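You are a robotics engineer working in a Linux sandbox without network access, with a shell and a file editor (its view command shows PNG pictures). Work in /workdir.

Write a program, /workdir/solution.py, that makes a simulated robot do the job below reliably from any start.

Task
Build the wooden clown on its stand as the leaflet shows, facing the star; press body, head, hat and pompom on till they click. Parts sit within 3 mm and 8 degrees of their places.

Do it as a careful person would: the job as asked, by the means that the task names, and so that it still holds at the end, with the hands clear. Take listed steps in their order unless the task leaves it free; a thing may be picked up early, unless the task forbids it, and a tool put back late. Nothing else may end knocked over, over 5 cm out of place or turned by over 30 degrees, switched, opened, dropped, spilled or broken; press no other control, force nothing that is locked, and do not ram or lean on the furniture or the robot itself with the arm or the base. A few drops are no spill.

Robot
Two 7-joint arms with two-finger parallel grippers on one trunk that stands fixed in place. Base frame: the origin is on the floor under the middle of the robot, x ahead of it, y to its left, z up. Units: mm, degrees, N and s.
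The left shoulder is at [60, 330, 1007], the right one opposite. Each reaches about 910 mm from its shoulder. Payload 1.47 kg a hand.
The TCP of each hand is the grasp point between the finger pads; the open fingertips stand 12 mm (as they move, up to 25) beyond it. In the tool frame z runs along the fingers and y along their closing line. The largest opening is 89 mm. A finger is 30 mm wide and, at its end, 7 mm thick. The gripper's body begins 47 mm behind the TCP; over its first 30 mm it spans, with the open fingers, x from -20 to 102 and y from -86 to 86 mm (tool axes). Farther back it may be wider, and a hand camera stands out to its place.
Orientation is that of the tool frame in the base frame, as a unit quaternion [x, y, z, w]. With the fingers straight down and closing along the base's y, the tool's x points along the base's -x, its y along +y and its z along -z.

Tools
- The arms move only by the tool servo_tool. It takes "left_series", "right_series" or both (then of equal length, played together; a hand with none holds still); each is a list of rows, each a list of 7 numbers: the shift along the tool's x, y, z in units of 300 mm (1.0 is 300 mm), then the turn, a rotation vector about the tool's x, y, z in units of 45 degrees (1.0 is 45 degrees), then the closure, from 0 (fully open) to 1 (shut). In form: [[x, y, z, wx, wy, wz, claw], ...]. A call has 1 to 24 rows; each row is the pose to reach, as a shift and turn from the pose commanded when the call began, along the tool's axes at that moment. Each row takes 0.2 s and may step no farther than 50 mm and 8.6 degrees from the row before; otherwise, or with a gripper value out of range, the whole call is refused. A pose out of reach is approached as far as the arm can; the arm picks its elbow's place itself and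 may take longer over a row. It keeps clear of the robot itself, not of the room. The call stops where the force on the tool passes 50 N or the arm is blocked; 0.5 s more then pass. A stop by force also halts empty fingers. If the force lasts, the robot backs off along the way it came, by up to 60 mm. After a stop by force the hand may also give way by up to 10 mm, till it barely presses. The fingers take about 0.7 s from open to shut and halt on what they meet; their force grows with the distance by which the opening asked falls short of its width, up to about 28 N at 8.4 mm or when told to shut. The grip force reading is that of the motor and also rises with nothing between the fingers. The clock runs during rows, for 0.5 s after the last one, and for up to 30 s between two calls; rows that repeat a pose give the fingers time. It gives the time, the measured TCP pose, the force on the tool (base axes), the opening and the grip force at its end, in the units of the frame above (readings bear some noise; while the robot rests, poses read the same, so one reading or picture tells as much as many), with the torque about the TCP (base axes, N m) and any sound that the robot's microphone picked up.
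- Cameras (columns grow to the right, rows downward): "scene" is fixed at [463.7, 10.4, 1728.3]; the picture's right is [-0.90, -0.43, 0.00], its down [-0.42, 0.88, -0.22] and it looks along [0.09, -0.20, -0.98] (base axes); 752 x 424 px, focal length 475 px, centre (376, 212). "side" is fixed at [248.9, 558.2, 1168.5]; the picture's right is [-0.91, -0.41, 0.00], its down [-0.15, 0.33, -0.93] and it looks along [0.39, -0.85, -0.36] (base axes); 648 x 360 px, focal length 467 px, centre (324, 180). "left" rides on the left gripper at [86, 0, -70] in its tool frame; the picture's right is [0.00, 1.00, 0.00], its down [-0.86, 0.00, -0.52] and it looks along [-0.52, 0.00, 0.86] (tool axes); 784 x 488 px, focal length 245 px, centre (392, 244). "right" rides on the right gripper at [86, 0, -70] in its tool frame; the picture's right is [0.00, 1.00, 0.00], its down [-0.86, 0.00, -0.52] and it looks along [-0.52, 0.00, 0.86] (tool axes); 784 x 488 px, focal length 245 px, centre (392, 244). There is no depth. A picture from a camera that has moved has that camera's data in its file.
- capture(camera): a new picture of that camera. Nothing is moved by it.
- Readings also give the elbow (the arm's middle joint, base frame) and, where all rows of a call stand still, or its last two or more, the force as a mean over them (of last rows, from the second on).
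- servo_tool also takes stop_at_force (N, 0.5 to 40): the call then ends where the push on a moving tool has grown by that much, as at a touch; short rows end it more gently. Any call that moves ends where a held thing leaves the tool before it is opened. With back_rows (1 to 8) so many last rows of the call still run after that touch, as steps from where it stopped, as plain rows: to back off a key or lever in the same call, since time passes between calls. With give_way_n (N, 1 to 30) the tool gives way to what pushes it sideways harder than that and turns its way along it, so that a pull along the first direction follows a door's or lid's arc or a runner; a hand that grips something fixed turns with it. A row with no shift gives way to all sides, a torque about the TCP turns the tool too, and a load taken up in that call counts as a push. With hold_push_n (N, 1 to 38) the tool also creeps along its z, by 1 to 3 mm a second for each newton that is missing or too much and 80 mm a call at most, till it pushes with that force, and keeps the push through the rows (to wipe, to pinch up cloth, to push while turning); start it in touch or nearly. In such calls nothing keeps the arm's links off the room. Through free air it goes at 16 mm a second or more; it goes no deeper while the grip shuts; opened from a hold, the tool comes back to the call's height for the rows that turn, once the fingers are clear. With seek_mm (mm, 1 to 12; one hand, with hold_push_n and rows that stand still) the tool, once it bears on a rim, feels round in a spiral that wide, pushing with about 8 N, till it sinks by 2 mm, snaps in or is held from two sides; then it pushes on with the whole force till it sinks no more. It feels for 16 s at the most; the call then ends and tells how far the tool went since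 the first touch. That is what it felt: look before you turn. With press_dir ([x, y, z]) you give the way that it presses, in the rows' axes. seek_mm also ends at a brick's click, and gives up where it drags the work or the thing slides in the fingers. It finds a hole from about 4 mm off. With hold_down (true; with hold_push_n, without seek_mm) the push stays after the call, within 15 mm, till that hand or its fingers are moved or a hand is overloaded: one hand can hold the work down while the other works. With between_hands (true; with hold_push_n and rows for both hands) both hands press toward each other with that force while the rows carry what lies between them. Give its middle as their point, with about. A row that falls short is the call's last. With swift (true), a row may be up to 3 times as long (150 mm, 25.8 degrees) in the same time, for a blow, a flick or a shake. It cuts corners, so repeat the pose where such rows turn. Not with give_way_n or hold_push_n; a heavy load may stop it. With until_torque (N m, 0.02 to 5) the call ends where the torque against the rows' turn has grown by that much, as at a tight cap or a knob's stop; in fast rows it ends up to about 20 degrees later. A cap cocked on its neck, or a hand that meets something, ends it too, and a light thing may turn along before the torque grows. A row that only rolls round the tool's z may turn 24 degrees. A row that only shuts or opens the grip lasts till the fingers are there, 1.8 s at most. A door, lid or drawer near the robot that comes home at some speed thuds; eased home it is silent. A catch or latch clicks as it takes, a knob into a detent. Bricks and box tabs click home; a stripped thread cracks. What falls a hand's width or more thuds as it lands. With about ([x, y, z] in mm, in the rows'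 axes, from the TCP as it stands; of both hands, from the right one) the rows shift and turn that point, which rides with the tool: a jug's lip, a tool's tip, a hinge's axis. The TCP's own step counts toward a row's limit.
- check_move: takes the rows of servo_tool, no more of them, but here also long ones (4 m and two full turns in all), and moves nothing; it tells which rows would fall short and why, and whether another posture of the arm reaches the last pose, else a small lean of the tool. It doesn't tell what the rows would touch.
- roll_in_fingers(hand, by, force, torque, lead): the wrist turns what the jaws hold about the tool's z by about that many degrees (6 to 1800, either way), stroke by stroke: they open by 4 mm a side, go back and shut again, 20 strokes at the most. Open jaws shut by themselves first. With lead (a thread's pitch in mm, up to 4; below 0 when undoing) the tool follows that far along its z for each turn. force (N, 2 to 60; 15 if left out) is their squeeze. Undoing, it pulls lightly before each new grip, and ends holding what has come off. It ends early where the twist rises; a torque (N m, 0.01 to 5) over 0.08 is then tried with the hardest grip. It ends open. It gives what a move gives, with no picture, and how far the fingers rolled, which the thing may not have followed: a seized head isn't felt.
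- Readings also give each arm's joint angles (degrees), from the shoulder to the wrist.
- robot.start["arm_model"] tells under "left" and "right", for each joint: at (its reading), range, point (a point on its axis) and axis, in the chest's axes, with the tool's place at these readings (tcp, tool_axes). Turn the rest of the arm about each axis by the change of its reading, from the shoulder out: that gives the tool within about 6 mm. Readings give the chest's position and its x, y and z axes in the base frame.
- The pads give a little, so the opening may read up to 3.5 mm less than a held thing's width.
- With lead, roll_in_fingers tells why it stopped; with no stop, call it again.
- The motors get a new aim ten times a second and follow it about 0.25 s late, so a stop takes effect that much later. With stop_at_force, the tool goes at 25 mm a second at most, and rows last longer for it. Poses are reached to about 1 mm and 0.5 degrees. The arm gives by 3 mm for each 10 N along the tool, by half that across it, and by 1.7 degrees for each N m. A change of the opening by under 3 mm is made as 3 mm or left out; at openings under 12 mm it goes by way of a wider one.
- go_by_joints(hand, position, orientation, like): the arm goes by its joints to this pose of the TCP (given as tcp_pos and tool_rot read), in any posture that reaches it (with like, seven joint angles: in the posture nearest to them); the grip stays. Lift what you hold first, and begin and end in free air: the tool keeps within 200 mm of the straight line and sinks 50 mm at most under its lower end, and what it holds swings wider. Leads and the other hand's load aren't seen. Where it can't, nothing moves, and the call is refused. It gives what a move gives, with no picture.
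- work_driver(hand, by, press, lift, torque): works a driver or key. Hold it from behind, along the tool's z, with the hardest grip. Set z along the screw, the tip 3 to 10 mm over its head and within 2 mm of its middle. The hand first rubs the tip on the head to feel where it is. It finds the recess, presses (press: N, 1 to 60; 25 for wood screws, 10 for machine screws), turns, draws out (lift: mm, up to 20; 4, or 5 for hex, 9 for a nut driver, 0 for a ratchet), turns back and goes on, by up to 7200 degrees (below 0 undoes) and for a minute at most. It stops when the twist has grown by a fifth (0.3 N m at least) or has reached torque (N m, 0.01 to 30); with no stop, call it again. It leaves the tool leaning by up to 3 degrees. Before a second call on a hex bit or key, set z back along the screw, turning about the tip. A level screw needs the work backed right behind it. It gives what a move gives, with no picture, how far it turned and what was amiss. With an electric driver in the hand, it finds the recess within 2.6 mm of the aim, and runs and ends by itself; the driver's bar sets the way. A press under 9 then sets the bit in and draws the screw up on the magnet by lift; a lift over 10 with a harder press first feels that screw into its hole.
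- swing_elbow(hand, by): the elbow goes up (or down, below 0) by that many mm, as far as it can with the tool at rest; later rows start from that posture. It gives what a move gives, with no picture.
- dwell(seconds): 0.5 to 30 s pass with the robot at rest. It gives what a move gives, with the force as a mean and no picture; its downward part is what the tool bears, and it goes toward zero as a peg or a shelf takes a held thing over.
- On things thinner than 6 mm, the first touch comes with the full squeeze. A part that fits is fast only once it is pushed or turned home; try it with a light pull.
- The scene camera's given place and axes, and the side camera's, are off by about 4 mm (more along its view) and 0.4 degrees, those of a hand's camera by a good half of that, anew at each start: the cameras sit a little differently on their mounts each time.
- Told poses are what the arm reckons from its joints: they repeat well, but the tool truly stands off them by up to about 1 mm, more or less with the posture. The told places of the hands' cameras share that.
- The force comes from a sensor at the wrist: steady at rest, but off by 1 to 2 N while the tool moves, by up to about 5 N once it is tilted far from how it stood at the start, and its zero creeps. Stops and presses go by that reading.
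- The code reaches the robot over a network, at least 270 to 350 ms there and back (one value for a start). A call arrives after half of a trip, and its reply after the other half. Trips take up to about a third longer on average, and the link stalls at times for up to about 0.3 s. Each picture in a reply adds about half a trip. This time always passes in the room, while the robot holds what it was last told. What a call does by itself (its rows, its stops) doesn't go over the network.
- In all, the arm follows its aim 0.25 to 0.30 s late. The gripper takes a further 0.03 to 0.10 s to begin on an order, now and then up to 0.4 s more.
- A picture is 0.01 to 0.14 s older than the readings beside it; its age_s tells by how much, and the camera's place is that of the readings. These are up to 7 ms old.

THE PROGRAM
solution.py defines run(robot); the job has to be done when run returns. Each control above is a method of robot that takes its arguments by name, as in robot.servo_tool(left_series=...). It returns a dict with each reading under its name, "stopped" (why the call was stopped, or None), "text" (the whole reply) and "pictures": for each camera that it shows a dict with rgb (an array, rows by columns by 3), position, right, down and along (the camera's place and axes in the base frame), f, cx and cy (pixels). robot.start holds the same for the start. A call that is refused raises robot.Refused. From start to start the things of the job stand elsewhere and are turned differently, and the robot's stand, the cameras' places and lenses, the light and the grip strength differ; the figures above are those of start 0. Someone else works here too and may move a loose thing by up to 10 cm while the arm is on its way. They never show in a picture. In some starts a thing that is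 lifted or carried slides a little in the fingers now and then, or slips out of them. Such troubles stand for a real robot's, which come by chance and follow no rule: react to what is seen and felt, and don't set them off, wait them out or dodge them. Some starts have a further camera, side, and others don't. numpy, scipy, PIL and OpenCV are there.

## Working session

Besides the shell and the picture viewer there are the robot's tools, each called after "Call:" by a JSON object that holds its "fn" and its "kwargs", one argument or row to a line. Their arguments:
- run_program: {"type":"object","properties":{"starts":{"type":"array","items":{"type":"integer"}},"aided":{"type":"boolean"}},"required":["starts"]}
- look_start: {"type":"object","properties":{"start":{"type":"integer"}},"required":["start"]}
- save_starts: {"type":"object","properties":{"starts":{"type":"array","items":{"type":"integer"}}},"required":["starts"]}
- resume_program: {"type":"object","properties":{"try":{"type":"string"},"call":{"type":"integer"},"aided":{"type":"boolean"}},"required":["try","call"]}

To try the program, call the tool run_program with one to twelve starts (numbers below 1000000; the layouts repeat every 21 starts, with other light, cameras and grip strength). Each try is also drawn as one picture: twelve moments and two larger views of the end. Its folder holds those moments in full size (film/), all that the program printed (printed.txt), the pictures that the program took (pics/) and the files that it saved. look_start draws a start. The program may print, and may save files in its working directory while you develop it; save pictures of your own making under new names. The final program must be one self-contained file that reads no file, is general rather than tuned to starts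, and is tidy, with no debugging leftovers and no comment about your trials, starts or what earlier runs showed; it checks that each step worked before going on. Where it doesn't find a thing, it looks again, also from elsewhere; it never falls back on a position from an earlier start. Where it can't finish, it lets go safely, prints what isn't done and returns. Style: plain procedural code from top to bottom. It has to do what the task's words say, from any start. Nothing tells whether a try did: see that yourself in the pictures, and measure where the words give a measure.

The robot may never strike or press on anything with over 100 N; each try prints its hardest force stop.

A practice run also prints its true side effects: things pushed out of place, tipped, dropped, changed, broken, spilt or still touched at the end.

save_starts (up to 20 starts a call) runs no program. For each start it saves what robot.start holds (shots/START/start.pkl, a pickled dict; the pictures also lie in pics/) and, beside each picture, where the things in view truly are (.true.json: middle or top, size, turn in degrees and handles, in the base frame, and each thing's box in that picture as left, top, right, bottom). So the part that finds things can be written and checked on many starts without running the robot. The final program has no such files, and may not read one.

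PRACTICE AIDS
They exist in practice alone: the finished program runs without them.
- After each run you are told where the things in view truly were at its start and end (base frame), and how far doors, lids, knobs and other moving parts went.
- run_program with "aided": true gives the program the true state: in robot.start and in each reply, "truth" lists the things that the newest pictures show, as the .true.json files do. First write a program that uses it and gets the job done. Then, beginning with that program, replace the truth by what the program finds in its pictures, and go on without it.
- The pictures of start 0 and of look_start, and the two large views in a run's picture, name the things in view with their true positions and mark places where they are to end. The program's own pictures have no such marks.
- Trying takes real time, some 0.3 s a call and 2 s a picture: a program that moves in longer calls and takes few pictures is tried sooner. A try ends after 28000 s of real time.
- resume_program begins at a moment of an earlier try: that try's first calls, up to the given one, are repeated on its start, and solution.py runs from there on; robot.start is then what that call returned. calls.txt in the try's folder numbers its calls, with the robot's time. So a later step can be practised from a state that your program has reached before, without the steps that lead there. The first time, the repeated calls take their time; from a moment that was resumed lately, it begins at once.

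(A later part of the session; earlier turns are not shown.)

Call:
{"fn": "run_program", "kwargs": {
  "starts": [133,134,135,136,137,138,139,140,141,142,143,144]
}}

```text
start 133: the program ran to its end; ended at 1724 s after 978 calls; force stops 0; side effects: none; picture: runs/035_start133/film.png
truly, at the start (base frame, mm): doll stand middle [631.0, -70.0, 777.0], turned 158.0 degrees; clown shoe middle [518.0, -112.0, 747.0], turned -65.0 degrees; ankle frill middle [632.0, -171.0, 744.0], turned -98.0 degrees; striped leg bead middle [592.0, 30.0, 752.0], turned -10.0 degrees; clown arm middle [530.0, 112.0, 745.0], turned -9.0 degrees; clown shoe middle [768.0, -54.0, 747.0], turned -170.0 degrees; ankle frill middle [755.0, -305.0, 744.0], turned 45.0 degrees; striped leg bead middle [781.0, -168.0, 752.0], turned -26.0 degrees; clown arm middle [639.0, 124.0, 750.0], turned 70.0 degrees; neck ruff middle [527.0, -270.0, 744.0], turned -81.0 degrees; yarn hair ring middle [539.0, -342.0, 744.0], turned -176.0 degrees; wooden balloon middle [725.0, 67.0, 801.0], turned -90.0 degrees; clown body middle [790.0, 21.0, 759.0], turned -2.0 degrees; clown head middle [606.0, -265.0, 756.0], turned 174.0 degrees; clown hat middle [705.0, -173.0, 756.0], turned 108.0 degrees; pompom middle [715.0, -390.0, 748.0], turned -99.0 degrees
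truly, at the end (base frame, mm): doll stand middle [633.0, -71.0, 777.0], turned 156.0 degrees; clown shoe middle [651.0, -68.0, 760.0], turned 157.0 degrees; ankle frill middle [647.0, -77.0, 771.0], turned 163.0 degrees; striped leg bead middle [647.0, -77.0, 787.0], turned 45.0 degrees; clown arm middle [668.0, -85.0, 840.0], turned -21.0 degrees; clown shoe middle [623.0, -56.0, 760.0], turned 157.0 degrees; ankle frill middle [620.0, -66.0, 771.0], turned 132.0 degrees; striped leg bead middle [620.0, -65.0, 787.0], turned 152.0 degrees; clown arm middle [599.0, -57.0, 840.0], turned 158.0 degrees; neck ruff middle [634.0, -70.0, 857.0], turned -56.0 degrees; yarn hair ring middle [634.0, -70.0, 905.0], turned -77.0 degrees; wooden balloon middle [580.0, -79.0, 800.0], turned -28.0 degrees; clown body middle [633.0, -71.0, 837.0], turned 157.0 degrees; clown head middle [635.0, -68.0, 891.0], turned 157.0 degrees; clown hat middle [634.0, -71.0, 926.0], turned -105.0 degrees; pompom middle [634.0, -71.0, 943.0], turned 3.0 degrees
the hat is not where it was
the clown is built

start 134: the program ran to its end; ended at 2292 s after 1320 calls; force stops 0; side effects: none; picture: runs/035_start134/film.png
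truly, at the start (base frame, mm): doll stand middle [700.0, -45.0, 777.0], turned -90.0 degrees; clown shoe middle [532.0, -30.0, 747.0], turned -112.0 degrees; ankle frill middle [757.0, 46.0, 744.0], turned 51.0 degrees; striped leg bead middle [603.0, -167.0, 752.0], turned -131.0 degrees; clown arm middle [629.0, -257.0, 745.0], turned 43.0 degrees; clown shoe middle [668.0, -142.0, 747.0], turned 74.0 degrees; ankle frill middle [665.0, 190.0, 744.0], turned 106.0 degrees; striped leg bead middle [616.0, 52.0, 752.0], turned -128.0 degrees; clown arm middle [578.0, -12.0, 745.0], turned 38.0 degrees; neck ruff middle [762.0, -195.0, 744.0], turned -171.0 degrees; yarn hair ring middle [597.0, -34.0, 744.0], turned -3.0 degrees; wooden balloon middle [725.0, 117.0, 801.0], turned -90.0 degrees; clown body middle [637.0, -326.0, 759.0], turned -154.0 degrees; clown head middle [772.0, -46.0, 756.0], turned -122.0 degrees; clown hat middle [750.0, -295.0, 756.0], turned 22.0 degrees; pompom middle [510.0, 89.0, 748.0], turned 103.0 degrees
truly, at the end (base frame, mm): doll stand middle [699.0, -43.0, 777.0], turned -89.0 degrees; clown shoe middle [689.0, -58.0, 760.0], turned -89.0 degrees; ankle frill middle [699.0, -59.0, 771.0], turned -119.0 degrees; striped leg bead middle [699.0, -58.0, 787.0], turned -127.0 degrees; clown arm middle [699.0, -81.0, 840.0], turned -91.0 degrees; clown shoe middle [688.0, -29.0, 760.0], turned -89.0 degrees; ankle frill middle [698.0, -28.0, 771.0], turned -29.0 degrees; striped leg bead middle [698.0, -29.0, 787.0], turned 20.0 degrees; clown arm middle [697.0, -6.0, 840.0], turned 93.0 degrees; neck ruff middle [698.0, -44.0, 857.0], turned -106.0 degrees; yarn hair ring middle [699.0, -44.0, 905.0], turned 69.0 degrees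; wooden balloon middle [731.0, -81.0, 800.0], turned -55.0 degrees; clown body middle [699.0, -43.0, 837.0], turned -89.0 degrees; clown head middle [696.0, -43.0, 891.0], turned -89.0 degrees; clown hat middle [699.0, -43.0, 926.0], turned 65.0 degrees; pompom middle [699.0, -43.0, 943.0], turned 36.0 degrees
the shoe is not where it was
the frill has slid in the fingers
the frill missed its peg
the frill missed its peg
the left hand got no hold of the frill
the left hand got no hold of the frill
the left hand got no hold of the frill
the arm has slid in the fingers
the balloon is not where it was
the clown is built

start 135: the program ran to its end; ended at 1755 s after 1027 calls; force stops 0; side effects: none; picture: runs/035_start135/film.png
truly, at the start (base frame, mm): doll stand middle [706.0, -52.0, 777.0], turned -92.0 degrees; clown shoe middle [568.0, -361.0, 747.0], turned 70.0 degrees; ankle frill middle [596.0, -208.0, 744.0], turned 27.0 degrees; striped leg bead middle [629.0, -121.0, 752.0], turned 100.0 degrees; clown arm middle [756.0, 69.0, 745.0], turned -135.0 degrees; clown shoe middle [705.0, -143.0, 747.0], turned 89.0 degrees; ankle frill middle [527.0, -141.0, 744.0], turned -56.0 degrees; striped leg bead middle [567.0, -58.0, 752.0], turned -111.0 degrees; clown arm middle [586.0, 179.0, 750.0], turned 4.0 degrees; neck ruff middle [681.0, -313.0, 744.0], turned 120.0 degrees; yarn hair ring middle [785.0, -309.0, 744.0], turned 75.0 degrees; wooden balloon middle [725.0, 117.0, 801.0], turned -90.0 degrees; clown body middle [815.0, -104.0, 759.0], turned 149.0 degrees; clown head middle [702.0, -185.0, 756.0], turned 73.0 degrees; clown hat middle [774.0, -240.0, 756.0], turned 171.0 degrees; pompom middle [628.0, 41.0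, 748.0], turned -1.0 degrees
truly, at the end (base frame, mm): doll stand middle [711.0, -52.0, 777.0], turned -93.0 degrees; clown shoe middle [700.0, -66.0, 760.0], turned -94.0 degrees; ankle frill middle [712.0, -37.0, 771.0], turned 87.0 degrees; striped leg bead middle [710.0, -66.0, 787.0], turned -167.0 degrees; clown arm middle [709.0, -90.0, 840.0], turned -94.0 degrees; clown shoe middle [702.0, -36.0, 760.0], turned -93.0 degrees; ankle frill middle [710.0, -67.0, 771.0], turned 148.0 degrees; striped leg bead middle [712.0, -37.0, 787.0], turned 52.0 degrees; clown arm middle [714.0, -15.0, 840.0], turned 84.0 degrees; neck ruff middle [710.0, -52.0, 857.0], turned -141.0 degrees; yarn hair ring middle [711.0, -52.0, 905.0], turned 75.0 degrees; wooden balloon middle [733.0, -99.0, 800.0], turned -4.0 degrees; clown body middle [711.0, -52.0, 837.0], turned -93.0 degrees; clown head middle [708.0, -52.0, 891.0], turned -94.0 degrees; clown hat middle [711.0, -52.0, 926.0], turned -70.0 degrees; pompom middle [711.0, -51.0, 943.0], turned 53.0 degrees
the clown is built

start 136: the program ran to its end; ended at 1798 s after 1008 calls; force stops 0; side effects: none; picture: runs/035_start136/film.png
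truly, at the start (base frame, mm): doll stand middle [698.0, -131.0, 777.0], turned -89.0 degrees; clown shoe middle [577.0, -15.0, 747.0], turned -2.0 degrees; ankle frill middle [563.0, -169.0, 744.0], turned 151.0 degrees; striped leg bead middle [522.0, -66.0, 752.0], turned -155.0 degrees; clown arm middle [715.0, 70.0, 750.0], turned 127.0 degrees; clown shoe middle [544.0, -218.0, 747.0], turned -102.0 degrees; ankle frill middle [597.0, -88.0, 744.0], turned -163.0 degrees; striped leg bead middle [806.0, -165.0, 752.0], turned -71.0 degrees; clown arm middle [646.0, 143.0, 757.0], turned -36.0 degrees; neck ruff middle [725.0, -369.0, 744.0], turned -32.0 degrees; yarn hair ring middle [742.0, -237.0, 744.0], turned 69.0 degrees; wooden balloon middle [725.0, 117.0, 801.0], turned -90.0 degrees; clown body middle [819.0, -14.0, 759.0], turned 102.0 degrees; clown head middle [531.0, -317.0, 756.0], turned 96.0 degrees; clown hat middle [643.0, -262.0, 756.0], turned -94.0 degrees; pompom middle [646.0, 197.0, 748.0], turned -110.0 degrees
truly, at the end (base frame, mm): doll stand middle [698.0, -131.0, 777.0], turned -90.0 degrees; clown shoe middle [688.0, -116.0, 760.0], turned -91.0 degrees; ankle frill middle [698.0, -146.0, 771.0], turned -23.0 degrees; striped leg bead middle [698.0, -146.0, 787.0], turned 131.0 degrees; clown arm middle [698.0, -93.0, 840.0], turned 90.0 degrees; clown shoe middle [688.0, -146.0, 760.0], turned -90.0 degrees; ankle frill middle [698.0, -116.0, 771.0], turned -167.0 degrees; striped leg bead middle [697.0, -116.0, 787.0], turned -19.0 degrees; clown arm middle [698.0, -168.0, 840.0], turned -88.0 degrees; neck ruff middle [697.0, -131.0, 857.0], turned 73.0 degrees; yarn hair ring middle [698.0, -131.0, 905.0], turned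 101.0 degrees; wooden balloon middle [725.0, -173.0, 800.0], turned -13.0 degrees; clown body middle [698.0, -131.0, 837.0], turned -89.0 degrees; clown head middle [695.0, -131.0, 891.0], turned -90.0 degrees; clown hat middle [698.0, -131.0, 926.0], turned 78.0 degrees; pompom middle [698.0, -131.0, 943.0], turned -137.0 degrees
the right hand got no hold of the arm
the head slipped out of the left hand
the clown is built

start 137: the program ran to its end; ended at 2084 s after 1132 calls; force stops 0; side effects: none; picture: runs/035_start137/film.png
truly, at the start (base frame, mm): doll stand middle [700.0, -45.0, 777.0], turned -90.0 degrees; clown shoe middle [763.0, -186.0, 747.0], turned 120.0 degrees; ankle frill middle [664.0, -151.0, 744.0], turned -113.0 degrees; striped leg bead middle [590.0, 185.0, 752.0], turned -82.0 degrees; clown arm middle [754.0, -59.0, 747.0], turned -122.0 degrees; clown shoe middle [586.0, -151.0, 747.0], turned -167.0 degrees; ankle frill middle [535.0, 23.0, 744.0], turned 159.0 degrees; striped leg bead middle [597.0, -4.0, 752.0], turned 143.0 degrees; clown arm middle [585.0, -51.0, 752.0], turned 134.0 degrees; neck ruff middle [554.0, -269.0, 744.0], turned 174.0 degrees; yarn hair ring middle [683.0, -335.0, 744.0], turned -179.0 degrees; wooden balloon middle [725.0, 117.0, 801.0], turned -90.0 degrees; clown body middle [782.0, 8.0, 759.0], turned -7.0 degrees; clown head middle [782.0, -335.0, 756.0], turned -26.0 degrees; clown hat middle [693.0, -225.0, 756.0], turned -114.0 degrees; pompom middle [763.0, -232.0, 748.0], turned 107.0 degrees
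truly, at the end (base frame, mm): doll stand middle [697.0, -45.0, 777.0], turned -91.0 degrees; clown shoe middle [686.0, -60.0, 760.0], turned -90.0 degrees; ankle frill middle [697.0, -31.0, 771.0], turned -134.0 degrees; striped leg bead middle [697.0, -30.0, 787.0], turned 17.0 degrees; clown arm middle [698.0, -7.0, 840.0], turned 89.0 degrees; clown shoe middle [687.0, -30.0, 760.0], turned -91.0 degrees; ankle frill middle [696.0, -60.0, 771.0], turned 136.0 degrees; striped leg bead middle [696.0, -60.0, 787.0], turned 125.0 degrees; clown arm middle [696.0, -83.0, 840.0], turned -90.0 degrees; neck ruff middle [696.0, -45.0, 857.0], turned -13.0 degrees; yarn hair ring middle [696.0, -45.0, 906.0], turned -70.0 degrees; wooden balloon middle [727.0, -87.0, 800.0], turned -2.0 degrees; clown body middle [697.0, -45.0, 837.0], turned -91.0 degrees; clown head middle [694.0, -45.0, 891.0], turned -91.0 degrees; clown hat middle [697.0, -45.0, 927.0], turned -45.0 degrees; pompom middle [697.0, -45.0, 944.0], turned 154.0 degrees
the head is not where it was
the head is nowhere to be seen
the clown is built

start 138: the program ran to its end; ended at 1796 s after 1029 calls; force stops 0; side effects: none; picture: runs/035_start138/film.png
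truly, at the start (base frame, mm): doll stand middle [700.0, -145.0, 777.0], turned -90.0 degrees; clown shoe middle [776.0, -308.0, 747.0], turned -132.0 degrees; ankle frill middle [650.0, -52.0, 744.0], turned -60.0 degrees; striped leg bead middle [560.0, 121.0, 752.0], turned -8.0 degrees; clown arm middle [613.0, -110.0, 745.0], turned 32.0 degrees; clown shoe middle [805.0, -83.0, 747.0], turned 122.0 degrees; ankle frill middle [565.0, -444.0, 744.0], turned -180.0 degrees; striped leg bead middle [594.0, -215.0, 752.0], turned -74.0 degrees; clown arm middle [747.0, -229.0, 745.0], turned 134.0 degrees; neck ruff middle [626.0, -293.0, 744.0], turned -80.0 degrees; yarn hair ring middle [798.0, -166.0, 744.0], turned -35.0 degrees; wooden balloon middle [725.0, 17.0, 801.0], turned -90.0 degrees; clown body middle [654.0, -451.0, 759.0], turned -116.0 degrees; clown head middle [560.0, -306.0, 756.0], turned 2.0 degrees; clown hat middle [573.0, -162.0, 756.0], turned 29.0 degrees; pompom middle [693.0, -51.0, 748.0], turned 95.0 degrees
truly, at the end (base frame, mm): doll stand middle [700.0, -146.0, 777.0], turned -90.0 degrees; clown shoe middle [690.0, -131.0, 760.0], turned -90.0 degrees; ankle frill middle [700.0, -131.0, 771.0], turned -63.0 degrees; striped leg bead middle [701.0, -132.0, 787.0], turned 13.0 degrees; clown arm middle [700.0, -184.0, 840.0], turned -91.0 degrees; clown shoe middle [690.0, -161.0, 760.0], turned -90.0 degrees; ankle frill middle [700.0, -162.0, 771.0], turned 43.0 degrees; striped leg bead middle [700.0, -161.0, 787.0], turned -77.0 degrees; clown arm middle [700.0, -109.0, 840.0], turned 90.0 degrees; neck ruff middle [700.0, -146.0, 857.0], turned -14.0 degrees; yarn hair ring middle [700.0, -146.0, 905.0], turned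 -100.0 degrees; wooden balloon middle [728.0, -185.0, 800.0], turned 41.0 degrees; clown body middle [700.0, -146.0, 837.0], turned -90.0 degrees; clown head middle [697.0, -146.0, 891.0], turned -90.0 degrees; clown hat middle [700.0, -146.0, 926.0], turned -113.0 degrees; pompom middle [700.0, -146.0, 943.0], turned 159.0 degrees
the arm has slid in the fingers
the arm has slid in the fingers
the clown is built

start 139: the program ran to its end; ended at 1992 s after 1122 calls; force stops 0; side effects: none; picture: runs/035_start139/film.png
truly, at the start (base frame, mm): doll stand middle [678.0, 11.0, 777.0], turned 176.0 degrees; clown shoe middle [796.0, 135.0, 747.0], turned -128.0 degrees; ankle frill middle [796.0, -9.0, 744.0], turned 1.0 degrees; striped leg bead middle [755.0, -221.0, 752.0], turned 61.0 degrees; clown arm middle [613.0, 35.0, 747.0], turned 71.0 degrees; clown shoe middle [629.0, -106.0, 747.0], turned -19.0 degrees; ankle frill middle [664.0, -184.0, 744.0], turned 58.0 degrees; striped leg bead middle [568.0, -147.0, 752.0], turned -83.0 degrees; clown arm middle [628.0, 109.0, 758.0], turned 97.0 degrees; neck ruff middle [677.0, -353.0, 744.0], turned -8.0 degrees; yarn hair ring middle [749.0, -138.0, 744.0], turned 62.0 degrees; wooden balloon middle [725.0, 117.0, 801.0], turned -90.0 degrees; clown body middle [582.0, -223.0, 759.0], turned -172.0 degrees; clown head middle [754.0, -329.0, 756.0], turned -135.0 degrees; clown hat middle [608.0, -364.0, 756.0], turned 15.0 degrees; pompom middle [559.0, -42.0, 748.0], turned -47.0 degrees
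truly, at the end (base frame, mm): doll stand middle [679.0, 13.0, 777.0], turned 177.0 degrees; clown shoe middle [664.0, 24.0, 760.0], turned 177.0 degrees; ankle frill middle [664.0, 13.0, 771.0], turned -108.0 degrees; striped leg bead middle [694.0, 12.0, 787.0], turned 140.0 degrees; clown arm middle [717.0, 11.0, 840.0], turned -2.0 degrees; clown shoe middle [695.0, 22.0, 760.0], turned 177.0 degrees; ankle frill middle [694.0, 12.0, 771.0], turned -87.0 degrees; striped leg bead middle [664.0, 13.0, 787.0], turned -112.0 degrees; clown arm middle [641.0, 15.0, 840.0], turned 177.0 degrees; neck ruff middle [679.0, 13.0, 857.0], turned 22.0 degrees; yarn hair ring middle [679.0, 13.0, 905.0], turned -10.0 degrees; wooden balloon middle [632.0, -15.0, 800.0], turned -52.0 degrees; clown body middle [679.0, 13.0, 837.0], turned 177.0 degrees; clown head middle [679.0, 16.0, 891.0], turned 177.0 degrees; clown hat middle [679.0, 13.0, 926.0], turned -147.0 degrees; pompom middle [679.0, 13.0, 943.0], turned -105.0 degrees
the stand is not where it was
the stand is not where it was
the stand is not where it was
the body has slid in the fingers
the head has slid in the fingers
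the head slipped out of the right hand
the clown is built

start 140: the program ran to its end; ended at 2613 s after 1410 calls; force stops 0; side effects: none; picture: runs/035_start140/film.png
truly, at the start (base frame, mm): doll stand middle [683.0, -47.0, 777.0], turned -1.0 degrees; clown shoe middle [800.0, -13.0, 747.0], turned 53.0 degrees; ankle frill middle [566.0, 57.0, 744.0], turned 85.0 degrees; striped leg bead middle [542.0, 210.0, 752.0], turned -62.0 degrees; clown arm middle [582.0, 113.0, 757.0], turned 100.0 degrees; clown shoe middle [520.0, 74.0, 747.0], turned -171.0 degrees; ankle frill middle [562.0, -62.0, 744.0], turned -31.0 degrees; striped leg bead middle [569.0, 3.0, 752.0], turned 166.0 degrees; clown arm middle [663.0, 160.0, 752.0], turned -10.0 degrees; neck ruff middle [750.0, -272.0, 744.0], turned 125.0 degrees; yarn hair ring middle [733.0, -183.0, 744.0], turned 23.0 degrees; wooden balloon middle [725.0, 117.0, 801.0], turned -90.0 degrees; clown body middle [615.0, -153.0, 759.0], turned 114.0 degrees; clown head middle [812.0, 101.0, 756.0], turned 47.0 degrees; clown hat middle [692.0, -346.0, 756.0], turned 130.0 degrees; pompom middle [826.0, -118.0, 748.0], turned 77.0 degrees
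truly, at the end (base frame, mm): doll stand middle [684.0, -48.0, 777.0], turned -1.0 degrees; clown shoe middle [669.0, -57.0, 760.0], turned -1.0 degrees; ankle frill middle [699.0, -49.0, 771.0], turned 146.0 degrees; striped leg bead middle [670.0, -48.0, 787.0], turned 33.0 degrees; clown arm middle [722.0, -49.0, 840.0], turned -2.0 degrees; clown shoe middle [699.0, -58.0, 760.0], turned 0.0 degrees; ankle frill middle [669.0, -47.0, 771.0], turned -23.0 degrees; striped leg bead middle [699.0, -48.0, 787.0], turned -71.0 degrees; clown arm middle [647.0, -48.0, 840.0], turned 180.0 degrees; neck ruff middle [684.0, -48.0, 857.0], turned 138.0 degrees; yarn hair ring middle [685.0, -47.0, 905.0], turned 140.0 degrees; wooden balloon middle [726.0, -17.0, 800.0], turned -151.0 degrees; clown body middle [684.0, -48.0, 837.0], turned -1.0 degrees; clown head middle [684.0, -51.0, 891.0], turned -2.0 degrees; clown hat middle [685.0, -48.0, 926.0], turned -111.0 degrees; pompom middle [685.0, -48.0, 943.0], turned -142.0 degrees
the shoe slipped out of the right hand
the arm missed its peg
the head slipped out of the left hand
the pompom slipped out of the right hand
the pompom slipped out of the right hand
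the pompom slipped out of the right hand
the balloon has slid in the fingers
the clown is built

start 141: the program ran to its end; ended at 2018 s after 1196 calls; force stops 0; side effects: none; picture: runs/035_start141/film.png
truly, at the start (base frame, mm): doll stand middle [677.0, -88.0, 777.0], turned 83.0 degrees; clown shoe middle [634.0, 41.0, 747.0], turned 145.0 degrees; ankle frill middle [530.0, -19.0, 744.0], turned -177.0 degrees; striped leg bead middle [587.0, -159.0, 752.0], turned -102.0 degrees; clown arm middle [651.0, 171.0, 752.0], turned -83.0 degrees; clown shoe middle [651.0, -345.0, 747.0], turned -179.0 degrees; ankle frill middle [557.0, 195.0, 744.0], turned -168.0 degrees; striped leg bead middle [508.0, 53.0, 752.0], turned -98.0 degrees; clown arm middle [849.0, 10.0, 747.0], turned 72.0 degrees; neck ruff middle [764.0, -244.0, 744.0], turned 33.0 degrees; yarn hair ring middle [808.0, -164.0, 744.0], turned 0.0 degrees; wooden balloon middle [725.0, 117.0, 801.0], turned -90.0 degrees; clown body middle [811.0, -344.0, 759.0], turned -93.0 degrees; clown head middle [664.0, -209.0, 756.0], turned 107.0 degrees; clown hat middle [564.0, -273.0, 756.0], turned 72.0 degrees; pompom middle [729.0, 66.0, 748.0], turned 66.0 degrees
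truly, at the end (base frame, mm): doll stand middle [676.0, -84.0, 777.0], turned 84.0 degrees; clown shoe middle [684.0, -100.0, 760.0], turned 84.0 degrees; ankle frill middle [674.0, -99.0, 771.0], turned 128.0 degrees; striped leg bead middle [677.0, -69.0, 787.0], turned -103.0 degrees; clown arm middle [672.0, -121.0, 840.0], turned -96.0 degrees; clown shoe middle [687.0, -70.0, 760.0], turned 83.0 degrees; ankle frill middle [677.0, -70.0, 771.0], turned -102.0 degrees; striped leg bead middle [674.0, -99.0, 787.0], turned -112.0 degrees; clown arm middle [681.0, -47.0, 840.0], turned 82.0 degrees; neck ruff middle [676.0, -83.0, 857.0], turned 130.0 degrees; yarn hair ring middle [677.0, -84.0, 905.0], turned -120.0 degrees; wooden balloon middle [656.0, -43.0, 800.0], turned 177.0 degrees; clown body middle [676.0, -84.0, 837.0], turned 84.0 degrees; clown head middle [679.0, -84.0, 891.0], turned 84.0 degrees; clown hat middle [676.0, -84.0, 926.0], turned -69.0 degrees; pompom middle [676.0, -84.0, 943.0], turned 120.0 degrees
the arm has slid in the fingers
the balloon missed its peg
the clown is built

start 142: the program ran to its end; ended at 1738 s after 1005 calls; force stops 0; side effects: none; picture: runs/035_start142/film.png
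truly, at the start (base frame, mm): doll stand middle [697.0, -9.0, 777.0], turned -94.0 degrees; clown shoe middle [540.0, 28.0, 747.0], turned -29.0 degrees; ankle frill middle [810.0, 207.0, 744.0], turned -77.0 degrees; striped leg bead middle [551.0, -54.0, 752.0], turned -32.0 degrees; clown arm middle [746.0, -33.0, 751.0], turned -92.0 degrees; clown shoe middle [734.0, -120.0, 747.0], turned -157.0 degrees; ankle frill middle [645.0, -347.0, 744.0], turned 74.0 degrees; striped leg bead middle [563.0, 206.0, 752.0], turned -29.0 degrees; clown arm middle [800.0, -183.0, 748.0], turned -21.0 degrees; neck ruff middle [767.0, -210.0, 744.0], turned 103.0 degrees; yarn hair ring middle [644.0, -246.0, 744.0], turned -81.0 degrees; wooden balloon middle [725.0, 117.0, 801.0], turned -90.0 degrees; clown body middle [758.0, -343.0, 759.0], turned -49.0 degrees; clown head middle [639.0, -107.0, 756.0], turned 50.0 degrees; clown hat middle [540.0, -123.0, 756.0], turned 13.0 degrees; pompom middle [574.0, -305.0, 748.0], turned 149.0 degrees
truly, at the end (base frame, mm): doll stand middle [699.0, -9.0, 777.0], turned -95.0 degrees; clown shoe middle [691.0, 6.0, 760.0], turned -95.0 degrees; ankle frill middle [700.0, 6.0, 771.0], turned -14.0 degrees; striped leg bead middle [701.0, 5.0, 787.0], turned -23.0 degrees; clown arm middle [704.0, 28.0, 840.0], turned 81.0 degrees; clown shoe middle [688.0, -23.0, 760.0], turned -95.0 degrees; ankle frill middle [698.0, -23.0, 771.0], turned -149.0 degrees; striped leg bead middle [698.0, -24.0, 787.0], turned 27.0 degrees; clown arm middle [696.0, -46.0, 840.0], turned -95.0 degrees; neck ruff middle [700.0, -9.0, 857.0], turned 174.0 degrees; yarn hair ring middle [700.0, -9.0, 905.0], turned -43.0 degrees; wooden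 balloon middle [727.0, -50.0, 800.0], turned 26.0 degrees; clown body middle [699.0, -9.0, 837.0], turned -95.0 degrees; clown head middle [697.0, -9.0, 891.0], turned -95.0 degrees; clown hat middle [700.0, -9.0, 926.0], turned -7.0 degrees; pompom middle [700.0, -9.0, 943.0], turned -77.0 degrees
the clown is built

start 143: the program ran to its end; ended at 1786 s after 1021 calls; force stops 0; side effects: none; picture: runs/035_start143/film.png
truly, at the start (base frame, mm): doll stand middle [700.0, -45.0, 777.0], turned -90.0 degrees; clown shoe middle [610.0, -250.0, 747.0], turned -44.0 degrees; ankle frill middle [803.0, -79.0, 744.0], turned -38.0 degrees; striped leg bead middle [570.0, 214.0, 752.0], turned 0.0 degrees; clown arm middle [780.0, 76.0, 745.0], turned -27.0 degrees; clown shoe middle [648.0, -194.0, 747.0], turned -111.0 degrees; ankle frill middle [587.0, -82.0, 744.0], turned -11.0 degrees; striped leg bead middle [792.0, 4.0, 752.0], turned 10.0 degrees; clown arm middle [544.0, 4.0, 752.0], turned -138.0 degrees; neck ruff middle [533.0, -169.0, 744.0], turned -109.0 degrees; yarn hair ring middle [748.0, -162.0, 744.0], turned 138.0 degrees; wooden balloon middle [725.0, 117.0, 801.0], turned -90.0 degrees; clown body middle [589.0, -341.0, 759.0], turned 6.0 degrees; clown head middle [686.0, -332.0, 756.0], turned -136.0 degrees; clown hat middle [517.0, -243.0, 756.0], turned -70.0 degrees; pompom middle [727.0, 55.0, 748.0], turned -21.0 degrees
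truly, at the end (base frame, mm): doll stand middle [697.0, -46.0, 777.0], turned -91.0 degrees; clown shoe middle [687.0, -60.0, 760.0], turned -92.0 degrees; ankle frill middle [697.0, -31.0, 771.0], turned 4.0 degrees; striped leg bead middle [697.0, -31.0, 787.0], turned 10.0 degrees; clown arm middle [696.0, -84.0, 840.0], turned -92.0 degrees; clown shoe middle [687.0, -31.0, 760.0], turned -92.0 degrees; ankle frill middle [697.0, -61.0, 771.0], turned 118.0 degrees; striped leg bead middle [697.0, -61.0, 787.0], turned 32.0 degrees; clown arm middle [698.0, -8.0, 840.0], turned 88.0 degrees; neck ruff middle [697.0, -46.0, 857.0], turned 54.0 degrees; yarn hair ring middle [697.0, -46.0, 905.0], turned 91.0 degrees; wooden balloon middle [721.0, -92.0, 800.0], turned -4.0 degrees; clown body middle [697.0, -46.0, 837.0], turned -91.0 degrees; clown head middle [694.0, -46.0, 891.0], turned -91.0 degrees; clown hat middle [698.0, -47.0, 926.0], turned 43.0 degrees; pompom middle [698.0, -47.0, 943.0], turned -22.0 degrees
the arm missed its peg
the arm has slid in the fingers
the clown is built

start 144: the program ran to its end; ended at 1831 s after 1032 calls; force stops 0; side effects: none; picture: runs/035_start144/film.png
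truly, at the start (base frame, mm): doll stand middle [672.0, -6.0, 777.0], turned -96.0 degrees; clown shoe middle [704.0, -259.0, 747.0], turned 84.0 degrees; ankle frill middle [529.0, -69.0, 744.0], turned 40.0 degrees; striped leg bead middle [582.0, -52.0, 752.0], turned 17.0 degrees; clown arm middle [648.0, 221.0, 745.0], turned 169.0 degrees; clown shoe middle [793.0, 151.0, 747.0], turned 73.0 degrees; ankle frill middle [757.0, -61.0, 744.0], turned 99.0 degrees; striped leg bead middle [665.0, -117.0, 752.0], turned -91.0 degrees; clown arm middle [759.0, -4.0, 745.0], turned -18.0 degrees; neck ruff middle [570.0, -140.0, 744.0], turned 11.0 degrees; yarn hair ring middle [760.0, -144.0, 744.0], turned -125.0 degrees; wooden balloon middle [725.0, 117.0, 801.0], turned -90.0 degrees; clown body middle [607.0, -223.0, 759.0], turned 94.0 degrees; clown head middle [674.0, -381.0, 756.0], turned -157.0 degrees; clown hat middle [615.0, -332.0, 756.0], turned 68.0 degrees; pompom middle [540.0, 13.0, 748.0], turned -135.0 degrees
truly, at the end (base frame, mm): doll stand middle [670.0, -2.0, 777.0], turned -96.0 degrees; clown shoe middle [659.0, -15.0, 760.0], turned -95.0 degrees; ankle frill middle [669.0, -16.0, 771.0], turned -70.0 degrees; striped leg bead middle [669.0, -17.0, 787.0], turned -66.0 degrees; clown arm middle [674.0, 36.0, 840.0], turned 84.0 degrees; clown shoe middle [662.0, 15.0, 760.0], turned -97.0 degrees; ankle frill middle [672.0, 13.0, 771.0], turned 113.0 degrees; striped leg bead middle [672.0, 13.0, 787.0], turned -39.0 degrees; clown arm middle [667.0, -39.0, 840.0], turned -95.0 degrees; neck ruff middle [670.0, -2.0, 857.0], turned 79.0 degrees; yarn hair ring middle [670.0, -2.0, 905.0], turned -115.0 degrees; wooden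 balloon middle [698.0, -43.0, 800.0], turned 8.0 degrees; clown body middle [670.0, -2.0, 837.0], turned -96.0 degrees; clown head middle [668.0, -2.0, 891.0], turned -96.0 degrees; clown hat middle [671.0, -2.0, 926.0], turned -169.0 degrees; pompom middle [671.0, -1.0, 943.0], turned 158.0 degrees
the right arm was stopped on its way
the ruff slipped out of the right hand
the clown is built
```

```bash
cd /workdir; ls; ls runs | tail -5; wc -l src/*.py; cat lg
```

```text
ba_dev.py
bal.py
bench.py
build.py
calfit.py
carry.py
crop.py
crops.py
dev.py
drops.py
e.py
e1.py
e2.py
e3.py
e4.py
e5.py
ed.py
feet.py
gaps.py
geo.py
grips.py
groups.py
hard.py
kin.py
lean.py
lg
lib0.py
lib1.py
mkexp.py
mkroom.py
mont.py
pics
pom.py
pom2.py
pom3.py
py
raw.py
rooms
runs
seats.py
shapefit.py
shapes.tpl
shapevals.pkl
shots
show_truth.py
slips.py
smoke.py
solution.py
src
src_014
src_015
src_016
src_017
src_018
src_019
src_020
src_024
src_025_before
src_029
src_030
src_032
src_034
src_035
start0
stress_tail.py
t1.py
t_carry.py
t_clown.py
t_edge.py
t_meet.py
t_meet2.py
t_pres.py
t_refind.py
t_rest.py
t_route.py
t_sw.py
tp.py
unused.py
v.py
when.py
x1.py
x2.py
x_collect.py
x_survey.py
035_start140
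035_start141
035_start142
035_start143
035_start144
   113 src/a_head.py
    28 src/a_log.py
    66 src/b_shapes.py
    44 src/b_shapes2.py
    92 src/b_shapes3.py
   298 src/c_vision.py
   285 src/c_vision2.py
   475 src/d_arms.py
   199 src/e_survey.py
   470 src/f_plan.py
   807 src/g_hands.py
   180 src/h_job.py
  3057 total
#!/bin/bash
# lg RUN [level] [from] [to] : compact view of a dev log. level 0: key events; 1: + fits; 2: all
f=runs/$1/log.txt; lv=${2:-0}; a=${3:-0}; b=${4:-99999}
awk -v a=$a -v b=$b -F'[][|]' '{ if ($0 ~ /^\[[0-9]+\|/) t=$2+0; if (t>=a && t<=b) print }' $f | case $lv in
0) grep -E "\] (==|SETBACK|EXCEPTION|SEAT|pressed|STOPPED|HEARD|found again)|^[^[]" | sed -E 's/width [0-9.]+//; s/size \[[^]]*\] //; s/  +/ /g' | cut -c1-170;;
1) grep -v -E "\] (hop|picture|  candidate|glide|watch|refused|  rival|  settle)" | sed -E 's/spread \[.*//; s/  +/ /g' | cut -c1-230;;
*) sed -E 's/  +/ /g' | cut -c1-260;;
esac
```

```bash
cd /workdir; grep -l EXCEPTION runs/035_*/log.txt; grep -n -E "STOPPED|leant" runs/035_*/log.txt | cut -c1-220; for s in 134 137 139 140 144; do echo == $s; cat runs/035_start$s/printed.txt | cut -c1-200; done
```

```text
runs/035_start144/log.txt:530:[556|98] STOPPED the right forearm leant on something, up to 38 N | stops so far: 1 | stopped (right hand): the arm was blocked (forearm on something outside); the commanded pose is now the 
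== 134
the shoe is not where it was
the frill has slid in the fingers
the frill missed its peg
the frill missed its peg
the left hand got no hold of the frill
the left hand got no hold of the frill
the left hand got no hold of the frill
the arm has slid in the fingers
the balloon is not where it was
the clown is built
== 137
the head is not where it was
the head is nowhere to be seen
the clown is built
== 139
the stand is not where it was
the stand is not where it was
the stand is not where it was
the body has slid in the fingers
the head has slid in the fingers
the head slipped out of the right hand
the clown is built
== 140
the shoe slipped out of the right hand
the arm missed its peg
the head slipped out of the left hand
the pompom slipped out of the right hand
the pompom slipped out of the right hand
the pompom slipped out of the right hand
the balloon has slid in the fingers
the clown is built
== 144
the right arm was stopped on its way
the ruff slipped out of the right hand
the clown is built
```

```bash
cd /workdir; cat src/a_head.py src/h_job.py
```

```text
"""Builds the wooden clown on its stand.

The hand cameras survey the table and calibrate themselves, and a model of every part is fitted
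to the pictures.  Each part is then picked up, passed to the other hand or set down again where
the first grip does not suit its place, lined up over its peg while the free hand watches,
lowered by feel, pressed home if it clicks, and checked.

Units are mm, degrees and N.  A pose is a 4 x 4 matrix in the base frame.
"""
import cv2
import numpy as np
from scipy import ndimage
from scipy.sparse.csgraph import dijkstra
from scipy.spatial import ConvexHull, KDTree
from scipy.spatial.transform import Rotation

HANDS = ('right', 'left')
OTHER = {'right': 'left', 'left': 'right'}
FULL_OPENING = 88.9
UP = np.array([0.0, 0.0, 1.0])
RNG = np.random.default_rng(0)

# The leaflet: each part's seats on the stand (x, y, z, turn), how far its peg goes in, and what carries it.
STEPS = dict(
    shoe=dict(seats=((-15, 0, 14.5, 0), (15, 0, 14.5, 0)), entry=59.5, carrier='stand'),
    frill=dict(seats=((-15, 0, 26.8, 0), (15, 0, 26.8, 0)), entry=47.2, carrier='stand'),
    bead=dict(seats=((-15, 0, 35, 0), (15, 0, 35, 0)), entry=39, carrier='stand'),
    body=dict(seats=((0, 0, 59.6, 0),), entry=14.4, carrier='stand'),
    arm=dict(seats=((-19, 0, 98.2, 180), (19, 0, 98.2, 0)), entry=10.4, carrier='body'),
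    ruff=dict(seats=((0, 0, 113, 0),), entry=22.5, carrier='body'),
    head=dict(seats=((0, 0, 122.4, 0),), entry=13.2, carrier='body'),
    hair=dict(seats=((0, 0, 162.4, 0),), entry=20, carrier='head'),
    hat=dict(seats=((0, 0, 170.6, 0),), entry=11.8, carrier='head'),
    pompom=dict(seats=((0, 0, 196.6, 0),), entry=7, carrier='hat'),
    balloon=dict(seats=((42, 28, 2.4, 0),), entry=11.6, carrier='stand'))
CLICKING = dict(body=(52.8, 8), head=(39.9, 5.8), hat=(25.9, 5), pompom=(16, 0))   # top face and width of the peg on it
LOOSE = ('shoe', 'frill', 'bead', 'ruff', 'hair', 'balloon')
ROUND = ('frill', 'bead', 'ruff', 'hair', 'hat', 'pompom', 'balloon')
TWO_SIDED = ('frill', 'bead', 'ruff', 'hair')

LINK = {}      # the robot, and how many clicks it has heard
ARMS = {}      # for each hand: its kinematic chain, its readings, its camera and what it holds
ROOM = {}      # table, wall, leaflet and clutter, as surveyed
THINGS = []    # the stand, the rack and the parts, as last seen


# ---------------------------------------------------------------- poses

def frame(position=(0, 0, 0), rotation=np.eye(3)):
    """A pose, or an array of poses, from positions and rotation matrices."""
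    position, rotation = np.asarray(position, float), np.asarray(rotation, float)
    pose = np.zeros(np.broadcast_shapes(position.shape[:-1], rotation.shape[:-2]) + (4, 4))
    pose[..., :3, :3], pose[..., :3, 3], pose[..., 3, 3] = rotation, position, 1
    return pose


def turn(axes, *angles):
    """Rotation matrices for successive turns about the moving axes, as in turn('ZY', 90, 45)."""
    angles = np.stack(np.broadcast_arrays(*angles), -1)
    matrices = Rotation.from_euler(axes, angles.reshape(-1, len(axes)), degrees=True).as_matrix()
    return matrices.reshape(angles.shape[:-1] + (3, 3))


def from_vector(vector):
    return Rotation.from_rotvec(vector, degrees=True).as_matrix()


def to_vector(rotation):
    return Rotation.from_matrix(rotation).as_rotvec(degrees=True)


def invert(pose):
    back = np.swapaxes(pose[..., :3, :3], -1, -2)
    return frame(-(back @ pose[..., :3, 3:])[..., 0], back)


def apply(pose, points):
    """Points (n x 3) carried by a pose, or by each of several poses."""
    return points @ np.swapaxes(pose[..., :3, :3], -1, -2) + pose[..., None, :3, 3]


def shifted(pose, shift):
    return frame(pose[..., :3, 3] + shift, pose[..., :3, :3])


def backed(tools, distance):
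    return shifted(tools, -distance * tools[..., :3, 2])


def length(vectors):
    return np.sqrt((np.asarray(vectors) ** 2).sum(-1))


def unit(vectors):
    return vectors / (length(vectors)[..., None] + 1e-12)


def angle_between(a, b):
    return np.degrees(np.arccos(np.clip((unit(a) * unit(b)).sum(-1), -1, 1)))


def swing_between(a, b):
    """The least turn that takes one direction to another."""
    return from_vector(unit(np.cross(a, b)) * angle_between(a, b)[..., None])


def heading(vector):
    return np.degrees(np.arctan2(vector[..., 1], vector[..., 0]))


def aim(azimuth, tilt, roll=0.0):
    """Tool axes with the fingers tilted from straight down towards an azimuth; camera uppermost at no roll."""
    return turn('ZY', azimuth, -np.asarray(tilt)) @ np.diag([1.0, -1.0, -1.0]) @ turn('Z', roll)
# ---------------------------------------------------------------- the job

ACTIONS = {'pick': pick, 'pass': pass_over, 'set down': set_down, 'mount': mount, 'shove': shove}


def free_seats(kind):
    taken = [thing['seat'][0, 3] for thing in placed_things() if thing['kind'] == kind]
    return [seat for seat in seats_of(kind) if seat[0, 3] not in taken]


def unfinished(kind):
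    """The parts of a kind that are still to be worked on, the most pressing first."""
    parts = [thing for thing in THINGS if thing['kind'] == kind
             and ('seat' not in thing or thing['fault'] and thing.get('corrections', 0) + thing.get('searches', 0) < 5)]
    return sorted(parts, key=lambda part: (not holder_of(part), 'seat' not in part, part.get('setbacks', 0) // 3,
                                           not part.get('fallen'), not part.get('lost')))


def needs_a_look(part):
    doubtful = part['kind'] in MARKED or part.get('fallen') or part['score'] < SURE[part['kind']]
    return doubtful and not part.get('looked') and not holder_of(part)


def carry_out(part, moves):
    for move in moves:
        DEV['tag'] = part['kind'] + ' ' + move['action']; log('==', DEV['tag'], move['hand'], 'tilt %.0f' % angle_between((move.get('place', np.eye(4)) @ move.get('grip', move.get('tool')))[:3, 2], -UP), 'width', move.get('width'))  # DEV
        ACTIONS[move['action']](part, move)
    for arm in ARMS.values():
        arm['barred'] = []


def set_aside(part):
    """Takes a part of a later step out of the way, if it lies where the growing clown would hem it in."""
    empty_hands()
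    stand = the('stand')
    if stand.get('lost') or part.get('lost') or length((centre_of(part) - centre_of(stand))[:2]) > 150:
        return
    moves = plan_aside(part)
    if moves and needs_a_look(part):
        inspect(part)
        return set_aside(part)
    carry_out(part, moves)


def move_balloon(part):
    """Plants the balloon in another hole of its rack, if that lets a hand get at a part; tells whether it does."""
    balloon, step = the('balloon'), STEPS['balloon']
    former, costs = balloon['pose'], {}
    if (balloon is part or balloon.get('lost') or 'seat' in balloon or balloon.get('moves', 0) > 2 or former[2, 2] < 0.9
            or length(centre_of(balloon) - centre_of(part)) > 220 or the('rack').get('lost')):
        return False
    for along in RACK_HOLES:
        balloon['pose'] = the('rack')['pose'] @ frame((along, 0, 2.4))
        if length(balloon['pose'][:3, 3] - former[:3, 3]) > 30:
            costs[along] = pick_cost(part) + pick_cost(balloon)
    balloon['pose'] = former
    if not np.isfinite(min(costs.values())):
        return False
    log('move balloon', costs)  # DEV
    STEPS['balloon'] = dict(seats=((min(costs, key=costs.get), 0, 2.4, 0),), entry=13.6, carrier='rack')
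    try:
        work(['balloon'])
    finally:
        STEPS['balloon'] = step
        balloon.pop('seat', None)
        balloon.update(moves=balloon.get('moves', 0) + 1, corrections=0, misses=0, tries=0)
        part['misses'] = 0
    return True


def check_clown():
    """Looks the clown over for parts that have been turned or knocked off since they were placed."""
    DEV['tag'] = 'check'  # DEV
    middle = 97 if 'seat' in the('body') else 40
    for kinds, height, slopes in ((('pompom',), 180, (65, 65)),
                                  (('shoe', 'arm', 'head', 'balloon'), middle, (70, 70, 45))):
        parts = [part for part in placed_things() if part['kind'] in kinds]
        pictures = views_of(the('stand')['pose'][:3, 3] + height * UP, slopes, parts) if parts else []
        for part in parts if pictures else []:
            part['corrections'] = 1
            judge_seat(part, pictures)


def advance(part):
    """Does the next thing that a part needs."""
    for thing in THINGS:
        if thing.get('lost') and (thing['pose'] is not None or thing is part or thing['kind'] == 'stand'):
            return find_again(thing)
    if ROOM.pop('jostled', False):
        return check_clown()
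    if 'seat' in part:
        return put_right(part)
    empty_hands(but=part)
    if needs_a_look(part):
        return inspect(part)
    hand = holder_of(part)
    failures = part.get('setbacks', 0) - ARMS[hand]['since'] if hand else 0
    seats = [place_of(part['kind'], seat) for seat in free_seats(part['kind'])]
    moves = plan_moves(part, seats, failures > 2) if (failures < 6 if hand else part.get('misses', 0) < 4) else []
    if not moves and hand:
        return put_away(hand)
    if not moves and not part.get('looked'):
        return inspect(part)
    if not moves:
        moves = plan_shove(part, obstacles_besides(part))
        if not (moves and moves[0]['frees'] and part.get('shoves', 0) < 2) and move_balloon(part):
            return
    if not moves:
        raise Setback('no hand gets at the %s' % part['kind'])
    carry_out(part, moves)


def attempt(action, *arguments):
    """Does something and tells whether it worked.  What went wrong is printed."""
    try:
        action(*arguments)
    except (Setback, LINK['robot'].Refused, LookupError, ValueError) as setback:
        log('SETBACK', setback)  # DEV
        DEV['setbacks'] = DEV.get('setbacks', 0) + 1  # DEV
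        if not isinstance(setback, Setback): import traceback; log('EXCEPTION', traceback.format_exc())  # DEV
        print(setback)
        return False
    return True


def insist(action, *arguments):
    """Attempts something till it works, three times at most; tells whether it did."""
    return any(attempt(action, *arguments) for _ in range(3))


def work(kinds):
    """Works on the earliest part of some steps that needs it; tells whether they all come to sit as they should."""
    while True:
        due = [part for kind in kinds for part in unfinished(kind)]
        if not due:
            return True
        if DEV.get('setbacks', 0) > 26 or LINK['time'] > 6000: return False  # DEV
        due[0]['tries'] = due[0].get('tries', 0) + 1
        if due[0]['tries'] > 40 or any(thing.get('lost') and thing.get('searches', 0) > 2 for thing in THINGS):
            return False
        if not attempt(advance, due[0]):
            due[0]['setbacks'] = due[0].get('setbacks', 0) + 1


def review(kinds):
    """Checks the clown and mends it, till nothing more has to be mended; tells whether the work can go on."""
    for _ in range(3):
        insist(check_clown)
        corrections = sum(part.get('corrections', 0) for part in THINGS)
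        if not work(kinds):
            return False
        if corrections == sum(part.get('corrections', 0) for part in THINGS):
            break
    return True


def build():
    """Follows the leaflet step by step, with a review before the body covers the shoes and another at the end."""
    kinds = list(STEPS)
    for done, kind in enumerate(kinds, 1):
        for part in [thing for thing in THINGS if thing['kind'] in kinds[done:-1]]:
            attempt(set_aside, part)
        if not work(kinds[:done]) or kind in ('bead', 'balloon') and not review(kinds[:done]):
            return


def run(robot):
    LINK['robot'] = robot
    build_models()
    build_colour_table()
    load_arms(robot.start)
    if insist(survey, robot.start):
        attempt(build)
    for hand in HANDS:
        insist(put_away, hand)
        insist(park, hand)
    left = [thing for thing in THINGS if thing['kind'] in STEPS and ('seat' not in thing or thing['fault'])]
    for part in left:
        print('not done: the %s %s' % (part['kind'], part['fault'] if 'seat' in part else 'is not mounted'))
    print('the clown is built' if THINGS and not left else 'the clown is not finished')
```

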